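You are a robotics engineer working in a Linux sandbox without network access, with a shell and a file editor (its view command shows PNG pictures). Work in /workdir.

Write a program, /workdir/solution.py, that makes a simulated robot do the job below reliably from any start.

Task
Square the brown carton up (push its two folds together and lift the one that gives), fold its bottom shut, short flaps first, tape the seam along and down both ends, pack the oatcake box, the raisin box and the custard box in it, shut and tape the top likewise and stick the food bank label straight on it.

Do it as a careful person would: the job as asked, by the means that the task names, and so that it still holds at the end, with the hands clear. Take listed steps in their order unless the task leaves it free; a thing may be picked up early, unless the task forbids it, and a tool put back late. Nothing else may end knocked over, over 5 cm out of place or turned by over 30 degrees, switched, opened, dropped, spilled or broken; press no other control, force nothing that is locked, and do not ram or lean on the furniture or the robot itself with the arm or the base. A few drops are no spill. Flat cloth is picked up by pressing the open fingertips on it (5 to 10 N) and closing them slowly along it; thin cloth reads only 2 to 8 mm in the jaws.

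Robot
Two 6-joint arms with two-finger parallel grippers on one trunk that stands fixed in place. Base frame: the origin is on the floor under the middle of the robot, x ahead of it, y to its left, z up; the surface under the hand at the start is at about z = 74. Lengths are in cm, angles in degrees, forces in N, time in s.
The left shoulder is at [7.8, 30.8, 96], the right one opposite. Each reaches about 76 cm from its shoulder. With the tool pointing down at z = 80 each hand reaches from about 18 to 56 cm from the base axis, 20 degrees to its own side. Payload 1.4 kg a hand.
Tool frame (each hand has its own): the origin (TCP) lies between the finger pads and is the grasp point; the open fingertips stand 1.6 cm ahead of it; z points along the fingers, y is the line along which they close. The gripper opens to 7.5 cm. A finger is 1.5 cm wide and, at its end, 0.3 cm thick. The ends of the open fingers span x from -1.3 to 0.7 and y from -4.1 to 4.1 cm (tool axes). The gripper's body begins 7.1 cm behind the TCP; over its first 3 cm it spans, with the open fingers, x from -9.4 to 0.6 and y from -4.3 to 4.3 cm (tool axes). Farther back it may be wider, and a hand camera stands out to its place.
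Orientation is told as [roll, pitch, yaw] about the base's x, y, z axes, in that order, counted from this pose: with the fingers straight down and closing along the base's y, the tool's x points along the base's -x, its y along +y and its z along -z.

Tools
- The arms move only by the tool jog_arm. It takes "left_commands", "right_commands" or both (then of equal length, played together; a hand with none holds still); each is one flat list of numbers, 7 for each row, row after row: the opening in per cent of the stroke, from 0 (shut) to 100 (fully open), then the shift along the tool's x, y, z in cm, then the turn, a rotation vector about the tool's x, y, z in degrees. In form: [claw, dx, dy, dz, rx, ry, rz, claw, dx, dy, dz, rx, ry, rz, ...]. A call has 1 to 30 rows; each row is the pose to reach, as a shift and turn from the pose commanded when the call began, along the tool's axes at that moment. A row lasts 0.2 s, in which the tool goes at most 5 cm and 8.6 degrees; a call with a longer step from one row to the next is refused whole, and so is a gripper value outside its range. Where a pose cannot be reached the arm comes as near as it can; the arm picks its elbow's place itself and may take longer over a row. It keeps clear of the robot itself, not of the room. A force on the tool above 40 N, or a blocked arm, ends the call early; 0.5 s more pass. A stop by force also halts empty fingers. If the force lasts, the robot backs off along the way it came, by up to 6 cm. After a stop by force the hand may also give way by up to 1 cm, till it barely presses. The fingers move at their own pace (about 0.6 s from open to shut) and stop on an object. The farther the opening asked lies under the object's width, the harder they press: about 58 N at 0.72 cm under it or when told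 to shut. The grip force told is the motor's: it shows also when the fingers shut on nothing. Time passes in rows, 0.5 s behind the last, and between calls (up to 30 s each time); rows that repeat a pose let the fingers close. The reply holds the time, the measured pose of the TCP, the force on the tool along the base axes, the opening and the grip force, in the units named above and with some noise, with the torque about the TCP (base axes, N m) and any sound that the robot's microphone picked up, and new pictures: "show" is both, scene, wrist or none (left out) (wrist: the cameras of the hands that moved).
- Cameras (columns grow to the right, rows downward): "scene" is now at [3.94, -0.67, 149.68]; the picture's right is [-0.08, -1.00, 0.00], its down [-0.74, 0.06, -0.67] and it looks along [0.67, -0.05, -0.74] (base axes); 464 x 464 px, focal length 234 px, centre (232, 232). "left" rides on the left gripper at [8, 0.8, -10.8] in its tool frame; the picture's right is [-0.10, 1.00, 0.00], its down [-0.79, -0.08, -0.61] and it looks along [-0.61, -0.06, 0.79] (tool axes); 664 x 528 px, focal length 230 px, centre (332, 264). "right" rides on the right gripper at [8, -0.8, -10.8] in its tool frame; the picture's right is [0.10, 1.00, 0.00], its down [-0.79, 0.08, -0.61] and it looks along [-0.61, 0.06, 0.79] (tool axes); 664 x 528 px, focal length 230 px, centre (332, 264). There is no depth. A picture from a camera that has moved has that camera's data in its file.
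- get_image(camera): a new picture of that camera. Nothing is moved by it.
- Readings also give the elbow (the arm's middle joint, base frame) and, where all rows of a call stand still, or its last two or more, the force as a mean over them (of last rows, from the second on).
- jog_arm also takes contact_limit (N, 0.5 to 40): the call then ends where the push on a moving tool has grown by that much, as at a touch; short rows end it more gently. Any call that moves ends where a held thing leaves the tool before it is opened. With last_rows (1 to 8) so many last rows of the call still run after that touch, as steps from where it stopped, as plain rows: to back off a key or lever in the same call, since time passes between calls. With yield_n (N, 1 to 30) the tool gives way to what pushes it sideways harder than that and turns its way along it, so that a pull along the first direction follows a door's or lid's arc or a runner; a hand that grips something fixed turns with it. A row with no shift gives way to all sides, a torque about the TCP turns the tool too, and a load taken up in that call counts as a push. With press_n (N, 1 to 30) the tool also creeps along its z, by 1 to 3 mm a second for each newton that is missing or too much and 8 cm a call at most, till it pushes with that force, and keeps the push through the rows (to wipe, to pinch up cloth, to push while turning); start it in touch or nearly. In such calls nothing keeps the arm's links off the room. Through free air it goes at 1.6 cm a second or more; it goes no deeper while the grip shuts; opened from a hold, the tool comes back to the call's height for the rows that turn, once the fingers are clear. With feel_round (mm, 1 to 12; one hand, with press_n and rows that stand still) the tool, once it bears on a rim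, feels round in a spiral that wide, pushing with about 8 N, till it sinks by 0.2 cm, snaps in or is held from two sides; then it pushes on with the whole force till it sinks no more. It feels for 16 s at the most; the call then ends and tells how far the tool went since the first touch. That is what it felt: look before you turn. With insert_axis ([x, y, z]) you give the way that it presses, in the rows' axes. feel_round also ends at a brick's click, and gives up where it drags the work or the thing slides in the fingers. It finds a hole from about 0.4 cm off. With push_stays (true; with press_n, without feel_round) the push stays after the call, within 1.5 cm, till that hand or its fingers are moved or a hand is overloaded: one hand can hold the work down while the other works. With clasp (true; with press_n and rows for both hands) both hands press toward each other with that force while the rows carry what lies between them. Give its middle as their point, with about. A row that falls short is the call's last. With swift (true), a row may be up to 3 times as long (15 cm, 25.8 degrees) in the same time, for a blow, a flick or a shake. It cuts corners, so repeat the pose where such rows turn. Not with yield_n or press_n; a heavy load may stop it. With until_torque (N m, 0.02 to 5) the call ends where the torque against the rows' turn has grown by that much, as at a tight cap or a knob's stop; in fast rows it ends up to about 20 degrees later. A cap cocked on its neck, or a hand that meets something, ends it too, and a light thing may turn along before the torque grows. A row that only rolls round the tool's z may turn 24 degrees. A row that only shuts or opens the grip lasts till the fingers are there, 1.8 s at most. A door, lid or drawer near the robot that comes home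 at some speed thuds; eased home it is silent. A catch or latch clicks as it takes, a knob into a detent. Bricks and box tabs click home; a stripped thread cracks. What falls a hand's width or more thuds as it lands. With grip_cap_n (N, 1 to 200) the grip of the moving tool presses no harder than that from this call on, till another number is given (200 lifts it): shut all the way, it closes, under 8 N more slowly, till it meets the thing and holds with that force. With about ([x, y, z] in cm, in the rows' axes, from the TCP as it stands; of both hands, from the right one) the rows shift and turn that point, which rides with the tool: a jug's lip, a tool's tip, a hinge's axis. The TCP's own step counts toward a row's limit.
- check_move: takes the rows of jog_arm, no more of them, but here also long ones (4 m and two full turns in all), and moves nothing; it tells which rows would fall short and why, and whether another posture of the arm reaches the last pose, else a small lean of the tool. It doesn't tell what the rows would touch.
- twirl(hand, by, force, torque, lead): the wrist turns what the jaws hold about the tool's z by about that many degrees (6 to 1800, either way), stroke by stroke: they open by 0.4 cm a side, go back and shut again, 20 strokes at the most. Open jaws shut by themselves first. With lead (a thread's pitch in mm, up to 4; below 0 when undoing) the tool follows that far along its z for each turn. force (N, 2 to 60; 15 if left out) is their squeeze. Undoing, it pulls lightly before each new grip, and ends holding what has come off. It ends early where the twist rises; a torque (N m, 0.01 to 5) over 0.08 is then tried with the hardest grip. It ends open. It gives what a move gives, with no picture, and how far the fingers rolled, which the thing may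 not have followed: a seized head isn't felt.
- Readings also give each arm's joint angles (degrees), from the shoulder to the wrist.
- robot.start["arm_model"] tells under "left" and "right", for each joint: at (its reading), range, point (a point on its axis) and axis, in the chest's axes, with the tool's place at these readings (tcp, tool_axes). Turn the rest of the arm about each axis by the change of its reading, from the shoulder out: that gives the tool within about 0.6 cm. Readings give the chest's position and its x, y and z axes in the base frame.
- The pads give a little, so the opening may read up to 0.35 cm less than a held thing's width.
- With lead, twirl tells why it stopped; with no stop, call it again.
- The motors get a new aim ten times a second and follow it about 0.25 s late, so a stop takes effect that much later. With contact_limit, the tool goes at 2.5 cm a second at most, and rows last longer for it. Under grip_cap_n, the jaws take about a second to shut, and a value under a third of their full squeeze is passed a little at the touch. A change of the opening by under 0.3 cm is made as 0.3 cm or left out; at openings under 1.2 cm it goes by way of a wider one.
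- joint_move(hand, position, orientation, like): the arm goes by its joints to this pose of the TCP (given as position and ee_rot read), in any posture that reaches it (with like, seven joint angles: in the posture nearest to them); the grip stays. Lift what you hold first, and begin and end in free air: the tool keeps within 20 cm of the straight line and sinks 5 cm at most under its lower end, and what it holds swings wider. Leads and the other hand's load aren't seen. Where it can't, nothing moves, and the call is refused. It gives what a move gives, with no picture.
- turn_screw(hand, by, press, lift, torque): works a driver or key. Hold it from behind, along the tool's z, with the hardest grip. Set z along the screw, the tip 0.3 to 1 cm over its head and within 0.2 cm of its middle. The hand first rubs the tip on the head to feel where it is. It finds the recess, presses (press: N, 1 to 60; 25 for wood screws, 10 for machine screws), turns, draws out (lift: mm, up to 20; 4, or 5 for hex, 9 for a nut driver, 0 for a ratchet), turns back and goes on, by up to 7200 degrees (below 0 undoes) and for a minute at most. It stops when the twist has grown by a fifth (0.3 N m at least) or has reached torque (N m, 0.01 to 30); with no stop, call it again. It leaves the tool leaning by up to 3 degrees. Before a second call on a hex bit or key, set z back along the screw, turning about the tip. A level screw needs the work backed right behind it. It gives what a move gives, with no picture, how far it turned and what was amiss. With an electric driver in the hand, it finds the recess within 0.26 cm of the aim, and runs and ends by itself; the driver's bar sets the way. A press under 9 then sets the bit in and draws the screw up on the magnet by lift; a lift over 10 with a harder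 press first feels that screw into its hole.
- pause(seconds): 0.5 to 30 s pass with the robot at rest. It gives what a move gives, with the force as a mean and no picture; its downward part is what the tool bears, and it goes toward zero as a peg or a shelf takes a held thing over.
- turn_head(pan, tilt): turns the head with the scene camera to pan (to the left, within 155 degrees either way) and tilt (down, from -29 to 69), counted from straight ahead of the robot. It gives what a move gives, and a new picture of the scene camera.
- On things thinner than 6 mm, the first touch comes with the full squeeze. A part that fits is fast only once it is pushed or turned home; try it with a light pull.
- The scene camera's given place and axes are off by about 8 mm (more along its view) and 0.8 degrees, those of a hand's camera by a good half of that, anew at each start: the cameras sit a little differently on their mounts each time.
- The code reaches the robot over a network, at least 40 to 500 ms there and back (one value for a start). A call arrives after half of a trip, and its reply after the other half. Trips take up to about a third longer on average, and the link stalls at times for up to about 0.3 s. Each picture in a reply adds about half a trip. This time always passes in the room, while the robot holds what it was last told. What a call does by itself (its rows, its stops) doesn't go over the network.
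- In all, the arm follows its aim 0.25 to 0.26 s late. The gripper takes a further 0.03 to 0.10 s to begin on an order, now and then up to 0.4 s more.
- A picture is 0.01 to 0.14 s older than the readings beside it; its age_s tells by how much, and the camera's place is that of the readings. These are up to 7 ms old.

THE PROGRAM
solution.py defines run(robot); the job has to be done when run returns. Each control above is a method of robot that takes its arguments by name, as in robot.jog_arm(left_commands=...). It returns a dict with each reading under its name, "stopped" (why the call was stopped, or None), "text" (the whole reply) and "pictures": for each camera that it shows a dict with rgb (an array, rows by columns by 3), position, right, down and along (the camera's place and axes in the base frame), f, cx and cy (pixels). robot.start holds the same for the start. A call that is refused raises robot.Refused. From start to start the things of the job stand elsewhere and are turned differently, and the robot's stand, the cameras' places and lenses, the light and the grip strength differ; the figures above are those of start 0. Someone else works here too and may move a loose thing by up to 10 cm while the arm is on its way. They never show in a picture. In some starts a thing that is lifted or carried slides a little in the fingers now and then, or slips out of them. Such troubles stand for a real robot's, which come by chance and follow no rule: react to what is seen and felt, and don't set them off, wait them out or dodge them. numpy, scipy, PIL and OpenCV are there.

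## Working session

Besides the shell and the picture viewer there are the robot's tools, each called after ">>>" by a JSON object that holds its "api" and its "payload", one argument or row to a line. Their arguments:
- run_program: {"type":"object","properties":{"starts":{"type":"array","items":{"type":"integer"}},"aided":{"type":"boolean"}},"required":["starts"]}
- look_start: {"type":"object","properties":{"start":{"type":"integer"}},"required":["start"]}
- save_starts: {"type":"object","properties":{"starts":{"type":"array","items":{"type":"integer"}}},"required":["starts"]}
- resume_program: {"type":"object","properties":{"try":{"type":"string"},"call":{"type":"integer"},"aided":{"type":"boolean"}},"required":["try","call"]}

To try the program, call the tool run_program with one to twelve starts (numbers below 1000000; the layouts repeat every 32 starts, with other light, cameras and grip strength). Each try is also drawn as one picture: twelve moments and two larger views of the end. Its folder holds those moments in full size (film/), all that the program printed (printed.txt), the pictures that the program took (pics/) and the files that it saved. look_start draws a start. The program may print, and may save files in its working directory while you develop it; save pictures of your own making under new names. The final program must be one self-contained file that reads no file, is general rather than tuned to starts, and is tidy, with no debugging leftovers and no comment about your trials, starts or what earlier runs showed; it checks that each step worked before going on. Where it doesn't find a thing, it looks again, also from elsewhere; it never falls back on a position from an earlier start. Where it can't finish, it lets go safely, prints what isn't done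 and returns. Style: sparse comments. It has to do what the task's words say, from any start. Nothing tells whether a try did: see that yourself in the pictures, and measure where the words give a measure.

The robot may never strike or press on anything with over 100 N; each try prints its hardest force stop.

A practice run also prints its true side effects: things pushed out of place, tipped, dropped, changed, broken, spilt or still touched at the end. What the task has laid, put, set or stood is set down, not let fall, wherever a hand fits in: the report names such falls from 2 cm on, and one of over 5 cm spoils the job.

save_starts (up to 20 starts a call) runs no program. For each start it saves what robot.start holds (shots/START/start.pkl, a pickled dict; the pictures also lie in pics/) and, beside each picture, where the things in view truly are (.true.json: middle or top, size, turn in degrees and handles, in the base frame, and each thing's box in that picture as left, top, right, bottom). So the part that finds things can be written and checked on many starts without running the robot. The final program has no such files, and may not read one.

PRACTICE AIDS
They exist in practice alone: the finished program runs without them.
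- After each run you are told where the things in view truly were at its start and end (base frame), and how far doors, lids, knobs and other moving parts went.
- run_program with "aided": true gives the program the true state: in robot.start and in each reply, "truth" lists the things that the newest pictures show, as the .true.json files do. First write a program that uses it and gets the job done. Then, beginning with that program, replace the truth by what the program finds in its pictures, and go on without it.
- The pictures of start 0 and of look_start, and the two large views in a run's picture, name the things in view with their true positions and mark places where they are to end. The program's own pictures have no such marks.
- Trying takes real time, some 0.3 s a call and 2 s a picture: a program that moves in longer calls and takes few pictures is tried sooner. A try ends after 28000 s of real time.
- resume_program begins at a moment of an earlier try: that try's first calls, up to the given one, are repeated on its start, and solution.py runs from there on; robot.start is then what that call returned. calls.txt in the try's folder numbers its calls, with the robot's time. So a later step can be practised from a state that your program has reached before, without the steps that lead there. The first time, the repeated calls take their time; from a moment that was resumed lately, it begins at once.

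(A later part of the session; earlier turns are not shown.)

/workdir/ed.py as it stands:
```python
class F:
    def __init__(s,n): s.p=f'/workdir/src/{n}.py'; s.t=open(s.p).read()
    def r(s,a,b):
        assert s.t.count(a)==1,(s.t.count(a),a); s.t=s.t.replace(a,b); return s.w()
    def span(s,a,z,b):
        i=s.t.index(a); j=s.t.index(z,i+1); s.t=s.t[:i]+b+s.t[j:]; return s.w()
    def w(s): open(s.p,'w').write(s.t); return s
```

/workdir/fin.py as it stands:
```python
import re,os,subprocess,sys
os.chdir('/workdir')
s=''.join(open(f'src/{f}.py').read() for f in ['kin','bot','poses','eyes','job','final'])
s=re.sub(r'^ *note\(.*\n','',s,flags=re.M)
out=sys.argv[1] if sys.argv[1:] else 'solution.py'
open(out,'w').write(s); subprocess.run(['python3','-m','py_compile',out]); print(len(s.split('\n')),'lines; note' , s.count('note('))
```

```bash
cd /workdir && cat src/eyes.py
```

```text
# ---------------------------------------------------------------- vision

PLATE_EDGES = 16.35, -8.2, 44.1, 85
KERNEL = np.ones((5, 5), np.uint8)


class View:
    """A picture with its camera."""

    def __init__(self, picture, mount=(0, 0, 0, 0, 0, 0)):
        self.picture, self.rgb = picture, np.asarray(picture['rgb'], np.float32)
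        R = Rot.from_matrix(np.column_stack([picture[k] for k in ('right', 'down', 'along')])).as_matrix()
        self.R, self.p = R @ rotv(mount[3:]), A(*picture['position']) + R @ A(*mount[:3])
        self.f, self.centre = picture['f'], A(picture['cx'], picture['cy']) - 0.5

    def pixels(self, points):
        q = (np.asarray(points) - self.p) @ self.R
        return self.centre + self.f * q[..., :2] / np.maximum(q[..., 2:], 0.5)

    def rays(self, pixels):
        d = (np.asarray(pixels) - self.centre) / self.f
        return np.concatenate([d, np.ones_like(d[..., :1])], -1) @ self.R.T

    def onto(self, pixels, z):
        """Where the rays through these pixels meet a level."""
        d = self.rays(pixels)
        return self.p + d * (z - self.p[2]) / np.minimum(d[..., 2:], -0.01)


def sample(image, pixels):
    grid = np.float32(pixels).reshape(len(pixels), -1, 2)
    return cv2.remap(image, grid, None, cv2.INTER_LINEAR, borderMode=cv2.BORDER_REPLICATE).reshape(pixels.shape[:-1] + image.shape[2:])


def grid(xs, ys, z):
    return np.stack(np.meshgrid(xs, ys, [z], indexing='ij'), -1)[:, :, 0]


def fit_mount(picture, edges, crossing, reaches, spread):
    """How a camera sits off its given pose, from points on known edges, each with its ways outward and along."""
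    points, outward, along = np.array(edges).transpose(1, 0, 2)
    mount, camera = np.zeros(6), {**picture, 'rgb': 0}
    for reach in reaches:
        pixels = View(camera, mount).pixels(points[:, None] + outward[:, None] * np.linspace(-reach, reach, 81)[:, None])
        k, good = crossing(pixels)

        def misfit(m):
            view = View(camera, m)
            normal = np.cross(view.rays(pixels[np.arange(len(k)), k]), along)
            off = (((points - view.p) * normal).sum(1) / np.linalg.norm(normal, axis=1))[good]
            return np.r_[off / (1 + np.abs(off) * 4) ** 0.5 / 0.55, m / spread]

        mount = least_squares(misfit, mount).x
    return mount


def find_mount(picture):
    """The scene camera's mount, from the edges of the robot's own dark base plate."""
    def crossing(pixels):
        grey = sample(View(picture).rgb.mean(2), pixels)
        dark, light = np.median(grey[:, :15], 1), np.percentile(grey[:, -25:], 60, 1)
        k = (grey > (dark + light)[:, None] / 2).argmax(1)
        return k, (light > dark * 1.5) & (dark < np.median(dark) * 1.4) & (k > 5)

    front, back, side, level = PLATE_EDGES
    edges = [(A(front, y, level), X, Y) for y in np.arange(-38, 39, 1.5)]
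    edges += [(A(back, s * y, level), -X, Y) for y in np.arange(14, 39, 1.0) for s in (1, -1)]
    edges += [(A(x, s * side, level), Y * s, X) for x in np.r_[-6.5:0:0.4, 13.8:15.3:0.3] for s in (1, -1)]
    return fit_mount(picture, edges, crossing, (3.5, 1.6, 1.2), A(0.5, 0.5, 1.2, 0.6, 0.6, 0.6))


def table_shade(view):
    """The table's own colour as it drifts across the picture, and on the whole."""
    h, w = view.rgb.shape[:2]
    pixels = view.pixels(grid(np.arange(22, 78, 1.5), np.arange(-70, 46, 1.5), TABLE)).reshape(-1, 2)
    pixels = pixels[((pixels > 0) & (pixels < (w - 1, h - 1))).all(1)]
    colour = np.log(sample(cv2.blur(view.rgb, (3, 3)), pixels) + 1)
    low, high = pixels.min(0), pixels.max(0)

    def terms(p):
        u, v = np.moveaxis((np.clip(p, low, high) - low) / (high - low) - 0.5, -1, 0)
        return np.stack([u * 0 + 1, u, v, u * u, u * v, v * v], -1)

    white = np.median(colour[colour[:, 2] >= np.percentile(colour[:, 2], 60)], 0)
    colour -= white
    k, M = np.zeros((6, 3)), terms(pixels)
    for limit in (0.2, 0.12, 0.07, 0.05):
        off = colour - M @ k
        good = (np.abs(off.mean(1)) < limit * 1.5) & (np.ptp(off, axis=1) < limit * 0.7)
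        k = np.linalg.solve(M[good].T @ M[good] + np.diag([0.1, 0.3, 0.3, 0.6, 0.6, 0.6]), M[good].T @ colour[good])
    return np.exp(white + terms(np.stack(np.meshgrid(np.arange(w), np.arange(h)), -1)) @ k), np.exp(white + colour[good].mean(0))


def ramp(v, low, high):
    return np.clip((v - low) / (high - low), 0, 1)


def colours(shade):
    """How much each pixel looks like each of the job's materials, from 0 to 1."""
    r, g, b = np.moveaxis(shade, -1, 0)
    total = r + g + b + 0.25
    red, yellow = (r - g) / total, (g - b) / total
    warm = ramp(red + yellow, 0.02, 0.115) * ramp(yellow - 0.25 * red, -0.01, 0.015)
    raisin = ramp(yellow - red, 0.04, 0.1) * ramp(yellow, 0.04, 0.09)
    return {'oatcake box': ramp(-red - yellow, 0.03, 0.11) * ramp(-yellow, 0.01, 0.04),
            'raisin box': raisin,
            'custard box': ramp(red, 0.02, 0.07) * ramp(-yellow - 0.1 * red, -0.005, 0.012),
            'red': ramp(red - yellow, 0.07, 0.16) * ramp(yellow + 0.12 * red, -0.005, 0.012),
            'card': warm * (1 - raisin),
            'warmth': red + yellow,
            'light': r + g + b,
            'dark': ramp(total, 3, 1.4) * ramp(red + yellow, 0.04, 0.02),
            'table': ramp(total, 2.5, 2.9) * ramp(np.abs(red) + np.abs(yellow), 0.04, 0.025) * ramp(red, -0.02, -0.008)}


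def blobs(mask, join=1):
    """The pixels of each patch in a mask, largest first."""
    solid = np.uint8(mask > 0.5)
    count, labels = cv2.connectedComponents(cv2.dilate(solid, np.ones((join, join), np.uint8)))
    return sorted((np.argwhere((labels == i) & (solid > 0))[:, ::-1] for i in range(1, count)), key=len, reverse=True)


def fingers(shade):
    return np.uint8((shade.max(2) < 0.5) & (np.abs(colours(shade)['warmth'] - 0.01) < 0.075))


def find_hand_mount(picture, white, arm):
    """How a hand's camera sits off its given place, from the tips of the open fingers."""
    view = View(picture)
    dark = cv2.medianBlur(fingers(cv2.blur(view.rgb, (3, 3)) / np.float32(white)), 5)
    tips, found = [arm.point(A(0.15, s * 4, 1.6)) for s in (1, -1)], []
    for u, v in np.int32(view.pixels(tips)):
        pixels = max(blobs(dark[v - 22:v + 45, u - 30:u + 30]), key=len, default=np.zeros((1, 2)))
        found.append(pixels[pixels[:, 1] < pixels[:, 1].min() + 3].mean(0) + (u - 30, v - 22))
    fit = least_squares(lambda m: np.r_[(View(picture, (*m, 0, 0, 0)).pixels(tips) - found).ravel(), m * 2], np.zeros(3))
    return np.r_[fit.x * (fit.cost < 25), 0, 0, 0]


def paint(shape, outlines, zoom=1, holes=0):
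    """Fills the hulls of some sets of pixels; the last ones may be holes."""
    canvas = np.zeros(shape[:2], np.uint8)
    for i, pixels in enumerate(outlines):
        points = np.int32(np.clip((np.asarray(pixels) + 0.5) * zoom - 0.5, -9e3, 9e3) * 16)
        cv2.fillConvexPoly(canvas, cv2.convexHull(points), int(i < len(outlines) - holes), shift=4)
    return canvas


def match(view, mask, model, starts, steps, seen, holes=0):
    """Moves a model of convex solids until its outline fits a mask; returns its numbers and the share that fits."""
    pixels = np.vstack([view.pixels(solid) for start in starts for solid in model(*start)])
    margin = max(np.ptp(pixels, axis=0).max() * 0.3, 8)
    low = np.int32(np.clip(pixels.min(0) - margin, 0, A(*mask.shape[::-1]) - 2))
    high = np.int32(np.maximum(pixels.max(0) + margin, low + 2))
    window = np.s_[low[1]:high[1], low[0]:high[0]]
    zoom = int(np.clip(380 / (high - low).max(), 1, 6))
    gain = (2 * mask[window] - 1) * seen[window]
    gain = cv2.resize(cv2.GaussianBlur(np.float32(gain), (0, 0), 0.9), None, fx=zoom, fy=zoom)

    def cover(numbers):
        return paint(gain.shape, [view.pixels(solid) - low for solid in model(*numbers)], zoom, holes)

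    def score(numbers):
        canvas = cover(numbers)
        return cv2.mean(gain, canvas)[0] * cv2.countNonZero(canvas)

    def climb(numbers, sizes):
        best = score(numbers)
        for size in sizes:
            for _ in range(12):
                moves = [numbers + s * size * step for step in np.diag(steps) for s in (1, -1)]
                moves += [(a + b) - numbers for a, b in combinations(sorted(moves, key=score)[-3:], 2)]
                top, move = max(((score(m), m) for m in moves), key=lambda m: m[0])
                if top <= best:
                    break
                best, numbers = top, move
        return best, numbers

    rough = sorted((A(*start) for start in starts), key=score)[-3:]
    numbers = climb(max((climb(start, (1, 0.5)) for start in rough), key=lambda m: m[0])[1], (0.25, 0.12, 0.06))[1]
    inside, patch = cover(numbers) > 0, gain > 0
    return numbers, (inside & patch).sum() / max((inside & (gain < 0) | patch).sum(), 1)


def filled(mask, pixels):
    """A patch with its print and its holes filled in."""
    hull = paint(mask.shape, [pixels])
    return np.maximum(mask * cv2.dilate(hull, np.ones((3, 3), np.uint8)), cv2.erode(hull, np.ones((3, 3), np.uint8)))


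def cuboid(size):
    return lambda x, y, yaw: [Block((x, y, TABLE), yaw, size - A(0.5, 0.5, 0)).corners()]


def drum(gun, radius, levels):
    return [gun.at(HUB[0] + radius * cos(a), HUB[1] + radius * sin(a), z) for a in range(0, 360, 30) for z in levels]


def handle(gun):
    return [gun.at(*corner) for corner in product((-5.8, 6.6), (-1.05, 1.05), (1.6, 4.2))]


def red_parts(x, y, yaw):
    gun = Gun((x, y, TABLE), yaw)
    return [drum(gun, 3.7, [5.6]), handle(gun)]


def gun_parts(gun, eye):
    """The handle, the roll, the tape on its way to the roller, and what the pale side plate hides of them."""
    plate = (5.3, -1.6), (5, 1.4), (6.5, 4.1), (15.7, 4), (23, -2.7), (22.7, -4)
    return [handle(gun), drum(gun, 5.5, (0.6, 5.3)), [gun.at(x, y, z) for x, y in ((17.1, 6.1), (24.3, -3), (22.8, -4.4)) for z in (0.6, 5.3)],
            [gun.at(x, y, 0.2) for x, y in (plate[:1] if gun.faces(eye) else plate)]]


def feeder_parts(x, y, yaw):
    """The feeder's body, and the white part of the label on it."""
    label = Block((x, y, TABLE), yaw, LABEL)
    return [Block(label.at(2.6), yaw, FEEDER).corners(), Block(label.at(-1.1, 0, 7.5), yaw, (9.2, 7.6, 0)).corners()]


def tube_parts(x, y, yaw, angle):
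    tube, angle = Block((x, y, TABLE), yaw, TUBE), max(angle, 15)
    return [[tube.at(u, v - up * cos(angle), up * sin(angle) + 0.4 * (up > 0)) for u in (-12.3, 12.3) for v in (-11.1, 11.1) for up in (0, 15.2)]]


class Form:
    """A state of the carton: its size, and a model of its outline with the numbers to try."""

    def __init__(self, size, model=None, turns=range(-90, 90, 15), more=((),)):
        self.size, self.model, self.turns, self.more = size, model or cuboid(size), turns, more


def standing(hinge, short=90, near=90, far=90):
    """The carton on end, with its upper flaps folded by so many degrees."""
    def parts(x, y, yaw):
        body = Block((x, y, TABLE), wrap(yaw, 180), (2 * WIDE - 0.1, 2 * LONG - 0.1, hinge + 0.2))
        flaps = [[body.at(s * (WIDE - r * sin(a)), v, hinge + r * cos(a)) for v in (-11, 11) for r in (0, FLAP)] for s, a in ((1, far), (-1, near))]
        flaps += [[body.at(u, s * (LONG - r * sin(short)), hinge + r * cos(short)) for u in (-7.5, 7.5) for r in (0, 7)] for s in (1, -1)]
        return [body.corners(), *flaps]

    return Form(A(2 * WIDE + 0.4, 2 * LONG + 0.4, hinge + max(FLAP * cos(min(near, far)), 0.3)), parts)


def limp_parts(x, y, yaw, skew):
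    """The carton on end with all its flaps out, when nothing holds it square."""
    body = Block((x, y, TABLE), yaw, TUBE)
    return [[corner(body, skew, u, v) + Z * z for u in (1, -1) for v in (1, -1) for z in (0, UPTURNED + FLAP - 0.2)]]


FLAT_FORM, LYING_FORM = Form(FLAT, cuboid(FLAT - (0.1, 0.4, 0.3))), Form(LYING, turns=range(-45, 46, 15))
TUBE_FORM = Form(TUBE, tube_parts, range(-30, 31, 15), [(a,) for a in (30, 60, 90)])
LIMP_FORM = Form(standing(UPTURNED, 0, 0, 0).size, limp_parts, more=[(0,), (20,), (-20,)])


def unfolded(carton, form):
    """The outline that a flat or opened carton has when flat, and how far its wall stands up."""
    return (carton, 0) if form is FLAT_FORM else (Block(carton.at(0, -7.6), carton.yaw, FLAT), carton.angle)


class Sight:
    """What one picture shows of the job's things; the finders give None for what they can't make out."""

    def __init__(self, view, white, arms=()):
        self.view, self.shade = view, view.rgb / np.float32(white)
        self.mask = colours(self.shade)
        self.seen = np.ones(view.rgb.shape[:2], np.uint8)
        for *centre, radius in arms:
            depth = (A(*centre) - view.p) @ view.R[:, 2]
            if depth > radius:
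                cv2.circle(self.seen, tuple(map(int, view.pixels(A(*centre)))), int(view.f * (radius + 0.7) / depth + 1), 0, -1)

    def area(self, points):
        return paint(self.seen.shape, [self.view.pixels(points)])

    def share(self, kind, points):
        return sample(self.mask[kind], self.view.pixels(np.array(points)))

    def patches(self, kind, region, least, join=0.3, seen=1):
        """Patches of a material within a region, at least so many square cm large."""
        def scale(p):
            return max((p - self.view.p) @ self.view.R[:, 2], 5) / self.view.f

        found = blobs(self.mask[kind] * self.area(region.corners()) * self.seen * seen, int(join / scale(region.foot)) + 1)
        return [p for p in found if len(p) * scale(self.view.onto(p.mean(0), TABLE + 3)) ** 2 > least]

    def table(self):
        """The table's front and left edge."""
        xs, ys = np.arange(45, 15, -0.25), np.arange(38, 75, 0.25)
        front = cv2.blur(self.share('table', grid(xs, np.arange(-55, 44, 0.25), TABLE)), (48, 3))
        edge = xs[np.argmin(front.max(1) > 0.8)] + 0.6
        side = self.share('table', grid(np.arange(edge + 3, edge + 45), ys, TABLE))
        return edge, ys[np.argmin(side.mean(0) > 0.35)] - 0.3

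    def box(self, name, region):
        """From close by, the box's size in the picture also tells its distance."""
        def model(x, y, yaw, nearer):
            return [Block((x, y, TABLE) + unit(ray) * nearer, yaw, BOXES[name] - A(1, 1, 0) * (0.2 if close else 0.5)).corners()]

        for pixels in self.patches(name, region, 10, 2)[:2]:
            middle = self.view.onto(pixels.mean(0), TABLE + 2.5)
            ray = self.view.p - middle
            close = norm(ray) < 25
            starts = [(*(middle - unit(ray) * back)[:2], yaw, 0) for yaw in range(0, 180, 15) for back in (0, 2.5, 5)[:1 + 2 * close]]
            numbers, fit = match(self.view, filled(self.mask[name], pixels), model, starts, (0.6, 0.6, 8, close), self.seen)
            if fit > 0.7:
                return Block((*model(*numbers)[0].mean(0)[:2], TABLE), wrap(numbers[2], 180), BOXES[name])
        return None

    def gun(self, region):
        patches = self.patches('red', region, 5)[:3]
        places = [self.view.onto(p.mean(0), TABLE + 4.5) for p in patches]
        starts = [(*a[:2], heading(b - a) - 12) for a, b in permutations(places, 2)]
        starts += [(*(a - rotv(Z * yaw) @ X * 6)[:2], yaw) for a in places for yaw in range(-180, 180, 20)]
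        if starts:
            mask = self.mask['red'] * cv2.dilate(paint(self.seen.shape, patches), KERNEL)
            (x, y, yaw), fit = match(self.view, mask, red_parts, starts, (1, 1, 5), self.seen)
            if fit > 0.65:
                return Gun((x, y, TABLE), wrap(yaw))
        return None

    def tumbled_gun(self, region, carton):
        """The gun after a fall, by its whole outline and by where it shows red."""
        def fitted(lie):
            def model(x, y, yaw):
                return gun_parts(Tumbled((x, y, TABLE), yaw, lie), self.view.p)

            x, y, _ = self.view.onto(pixels.mean(0), Tumbled(Z * TABLE, 0, lie).hub[2])
            starts = list(product(x + A(-2.5, 0, 2.5), y + A(-2.5, 0, 2.5), range(0, 360, 12)))
            (x, y, yaw), fit = match(self.view, mask, model, starts, (1, 1, 5), seen, 1)
            gun = Tumbled((x, y, TABLE), wrap(yaw), lie)
            parts = handle(gun), drum(gun, 3.7, [5.6 if gun.faces(self.view.p) else 0.6]), model(x, y, yaw)[-1]
            due = paint(seen.shape, [self.view.pixels(part) for part in parts], holes=1)
            gun.fit = fit + (due & red).sum() / max((due | red).sum(), 1) / 2
            return gun

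        seen = self.seen * (1 - cv2.dilate(self.area(carton.corners()), KERNEL))
        self.mask['gun'] = np.maximum(self.mask['red'], self.mask['card'])
        for pixels in self.patches('gun', region, 30, 9, seen)[:2]:
            near = cv2.dilate(paint(seen.shape, [pixels]), KERNEL) * seen
            mask, red = self.mask['gun'] * near, (self.mask['red'] > 0.5) & near
            gun = max(map(fitted, Tumbled.LIES), key=lambda gun: gun.fit)
            if gun.fit > 0.8:
                return gun
        return None

    def label(self, region):
        """The label on its feeder."""
        seen = self.seen * (self.mask['card'] < 0.5)
        for pixels in self.patches('dark', region, 50, 0.8)[:3]:
            x, y, _ = self.view.onto(pixels.mean(0), TABLE + 4)
            starts = [(x - 2, y, a) for a in range(-60, 61, 15)]
            mask = self.mask['dark'] * cv2.dilate(paint(seen.shape, [pixels]), KERNEL)
            (x, y, yaw), fit = match(self.view, mask, feeder_parts, starts, (1, 1, 8), seen, 1)
            white = self.area(feeder_parts(x, y, yaw)[1])
            if fit > 0.6 and cv2.mean(seen, white)[0] > 0.7 and cv2.mean(mask, white * seen)[0] < 0.4:
                return Block((x, y, TABLE), yaw, LABEL)
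        return None

    def label_again(self, label, R):
        """The label's place as seen from close by, set right across the fingers of a hand with the axes R."""
        def model(*by):
            return [part + R[:, :2] @ by for part in feeder_parts(*label.foot[:2], label.yaw)]

        by, fit = match(self.view, self.mask['dark'], model, [(0, 0)], (1, 1), self.seen * (self.mask['card'] < 0.5), 1)
        return Block(label.foot + R[:, :2] @ by * 0.8, label.yaw, LABEL) if fit > 0.5 else None

    def card(self, region, gun, form, guess=None):
        """The carton in a given form, with how well that fits; what the gun's roll covers is left out."""
        seen = self.seen * (1 - self.area(drum(gun, 6.2, (0, 5.8)))) if gun else self.seen
        patches = self.patches('card', region, 60, 0.3, seen)
        if not patches:
            return None
        x, y, _ = guess.foot if guess else self.view.onto(patches[0].mean(0), TABLE + form.size[2] / 2)
        near = self.area(Block((x, y, TABLE), 0, (46, 54, form.size[2])).corners())
        mask = cv2.morphologyEx(self.mask['card'] * near, cv2.MORPH_CLOSE, KERNEL)
        places = [(x, y, guess.yaw)] if guess else [(x + u, y + v, yaw) for yaw in form.turns for u, v in ((-2, 0), (1, 0), (0, 4), (0, -4))]
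        starts = [(*place, *more) for place in places for more in form.more]
        numbers = match(self.view, mask, form.model, starts, (1.5, 1.5, 6, 6)[:len(starts[0])], seen)[0]
        outline = paint(seen.shape, [self.view.pixels(part) for part in form.model(*numbers)])
        patch = np.zeros_like(seen)
        patch[tuple(patches[0].T[::-1])] = 1
        agreed = outline * np.maximum(cv2.dilate(np.uint8(mask > 0.5), KERNEL[:3, :3]), cv2.erode(outline, KERNEL, iterations=2))
        carton = Block((*numbers[:2], TABLE), wrap(numbers[2], 180), form.size)
        carton.angle, carton.fit = numbers[-1], (agreed * seen).sum() / max((np.maximum(patch, outline) * seen).sum(), 1)
        return carton

    def open_above(self, carton):
        """Whether the carton's dim inside shows at its top rather than at its near side."""
        x, _, z = carton.size
        faces = [[[carton.at(*point) for point in ((t * x / 2, y, z), (-x / 2, y, z * (1 + t) / 2))] for t in (-0.5, 0, 0.5)] for y in range(-7, 8)]
        top, near = np.median(self.share('light', faces), (0, 1))
        return top < near

    def near_flap(self, carton, hinge):
        """How far the near flap is folded, from how much it hides of the gap between the short ones."""
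        angles = range(-10, 46, 5)
        edge = [[carton.at(FLAP * sin(a) - WIDE, y, hinge + FLAP * cos(a)) for y in (-1.5, 0, 1.5)] for a in angles]
        light = np.median(self.share('light', edge) * (self.share('card', edge) > 0.5), 1)
        return angles[np.argmin([*(light[1:] > 0.7 * light[0]), False])]

    def far_flap(self, carton, hinge):
        """How far the far flap is folded at the most, from where its lit outside ends."""
        angles = np.arange(40, 56, 2.5)
        edge = [[carton.at(WIDE - FLAP * sin(a), y, hinge + FLAP * cos(a)) for y in range(-3, 4)] for a in angles]
        wall = np.median(self.share('light', [[carton.at(-WIDE, y, hinge - 3) for y in range(-9, 10)]]))
        return angles[np.argmin([*(np.median(self.share('light', edge), 1)[1:] > 0.75 * wall), False])]

    def tape(self, points, bare):
        """Which points look browner than the bare card does."""
        return self.share('warmth', points) > max(np.median(self.share('warmth', bare)), 0.08) * 1.24

    def taped(self, carton, height, side):
        """The share of one half of the seam that has tape on both its sides."""
        def strip(*xs):
            return [[carton.at(x, side * y, height) for x in xs] for y in np.arange(0.3, 10.1, 0.5)]

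        return np.all([self.tape(strip(0.8 * s, 1.1 * s, 1.4 * s), strip(-5.5, 5.5)).any(1) for s in (1, -1)], 0).mean()

    def tape_down(self, carton, hinge):
        """How far the tape reaches down the right end wall."""
        def strip(*xs):
            return [[carton.at(x, -LONG, hinge + z) for x in xs] for z in np.arange(1, -6, -0.2)]

        return (self.tape(strip(*np.arange(-6, 6, 0.2)), strip(-5.5, 5.5)[15:]).sum(1) * 0.2 > 3).sum() * 0.2

    def along_seam(self, carton, hinge):
        """A view from the carton's left end, set right by the carton's own edges."""
        def crossing(pixels):
            card = sample(self.mask['card'], pixels)
            inner, outer = (cv2.blur(np.float32(v), (7, 1)) for v in (card, (1 - card) * sample(self.seen, pixels)))
            step = inner[:, :-8] * outer[:, 8:]
            return (step - np.abs(np.arange(-36, 37)) / 150).argmax(1) + 4, step.max(1) > 0.6

        ways = carton.W.T
        edges = [(carton.at(s * WIDE, y, hinge + 0.1), ways[0] * s, ways[1]) for y in np.arange(-6, 11, 0.5) for s in (1, -1)]
        edges += [(carton.at(s * WIDE, LONG, hinge - z), ways[0] * s, ways[2]) for z in np.arange(0.5, 9, 0.4) for s in (1, -1)]
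        edges += [(carton.at(s * x, -LONG, hinge + 0.2), ways[2], ways[0]) for x in np.arange(4, 7.1, 0.3) for s in (1, -1)]
        return View(self.view.picture, fit_mount(self.view.picture, edges, crossing, (3.5, 3, 2, 2), A(4, 4, 4, 20, 20, 20)))

    def roller(self, carton, hinge, y):
        """The middle of the roller as it hangs beyond the carton's right end, from the tape that runs round it."""
        view, xs, zs = self.along_seam(carton, hinge), np.arange(-8, 8, 0.15), np.arange(-1, 8, 0.15)
        warmth = sample(self.mask['warmth'], view.pixels([[carton.at(x, y + 0.7, hinge + z) for z in zs] for x in xs]))
        end = np.pad(np.ones((32, 10), np.float32), ((6, 6), (4, 0)))
        score = cv2.matchTemplate(np.float32(warmth), end / end.sum() - (1 - end) / (1 - end).sum(), cv2.TM_CCORR)
        i, k = np.unravel_index(score.argmax(), score.shape)
        if score.max() < 0.04:
            return None
        return carton.at(xs[i + 21] - self.seam(view, carton, hinge, y + 0.7) / 2, y, hinge + zs[k + 4] + 0.7)

    def seam(self, view, carton, hinge, beyond):
        """How far aside the dark line of the seam heads, by the time it is beyond the right end."""
        xs = np.arange(-2.6, 2.7, 0.1)
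        lines = [[carton.at(x * (LONG - y) / (LONG - beyond), y, hinge + 0.2) for y in np.arange(-10, -3.9, 0.25)] for x in xs]
        light = sample(self.mask['light'], view.pixels(lines)).mean(1)
        dip = 1 - light[6:-6] / np.minimum(light[:-12], light[12:])
        return xs[dip.argmax() + 6] * (dip.max() > 0.06)

    def label_end(self, guess, side):
        """The free end of the held label, against the card below it; the hand is on the given side."""
        xs, ys = np.arange(-6, 6, 0.15), np.arange(-4, 4, 0.15)
        paper = 1 - self.share('card', [[guess.at(x, side * y) for y in ys] for x in xs])
        k = np.argmax(paper.sum(0) * 0.15 > 4.5)
        run = paper[:, k + 2:k + 6].mean(1) if 0 < k < len(ys) - 9 else xs * 0
        if not 6 < run.sum() * 0.15 < 9.5:
            return None
        middle = xs @ run / run.sum() - 0.5
        rows = np.abs(xs - middle) < 3.1
        slope, y = np.polyfit(xs[rows] - middle, side * (ys[k + 8] - paper[rows, :k + 8].sum(1) * 0.15), 1)
        return Block(guess.at(middle, y), guess.yaw + heading((1, slope)), LABEL)

    def stuck_label(self, carton, place):
        def model(x, y, yaw):
            return [Block((x, y, place.foot[2]), yaw, (LABEL[1], LABEL[0], 0)).corners()]

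        top = self.area(Block(place.foot, place.yaw, (2 * WIDE - 1, 2 * LONG - 1.6, 0)).corners())
        (x, y, yaw), fit = match(self.view, 1 - self.mask['card'], model, [(*place.foot[:2], place.yaw)], (0.6, 0.6, 4), top)
        return Block((x, y, place.foot[2]), yaw, LABEL) if fit > 0.65 else None
```

```bash
cd /workdir && python3 - <<'E'
from ed import F
F('kin').r("STIFFNESS)\n\n\n\n#", "STIFFNESS)\n\n\n#")
E
rm -rf src_bak158; cp -r src src_bak158; python3 fin.py; awk 'length>150' solution.py | wc -l
```

```text
2119 lines; note 0
3
```

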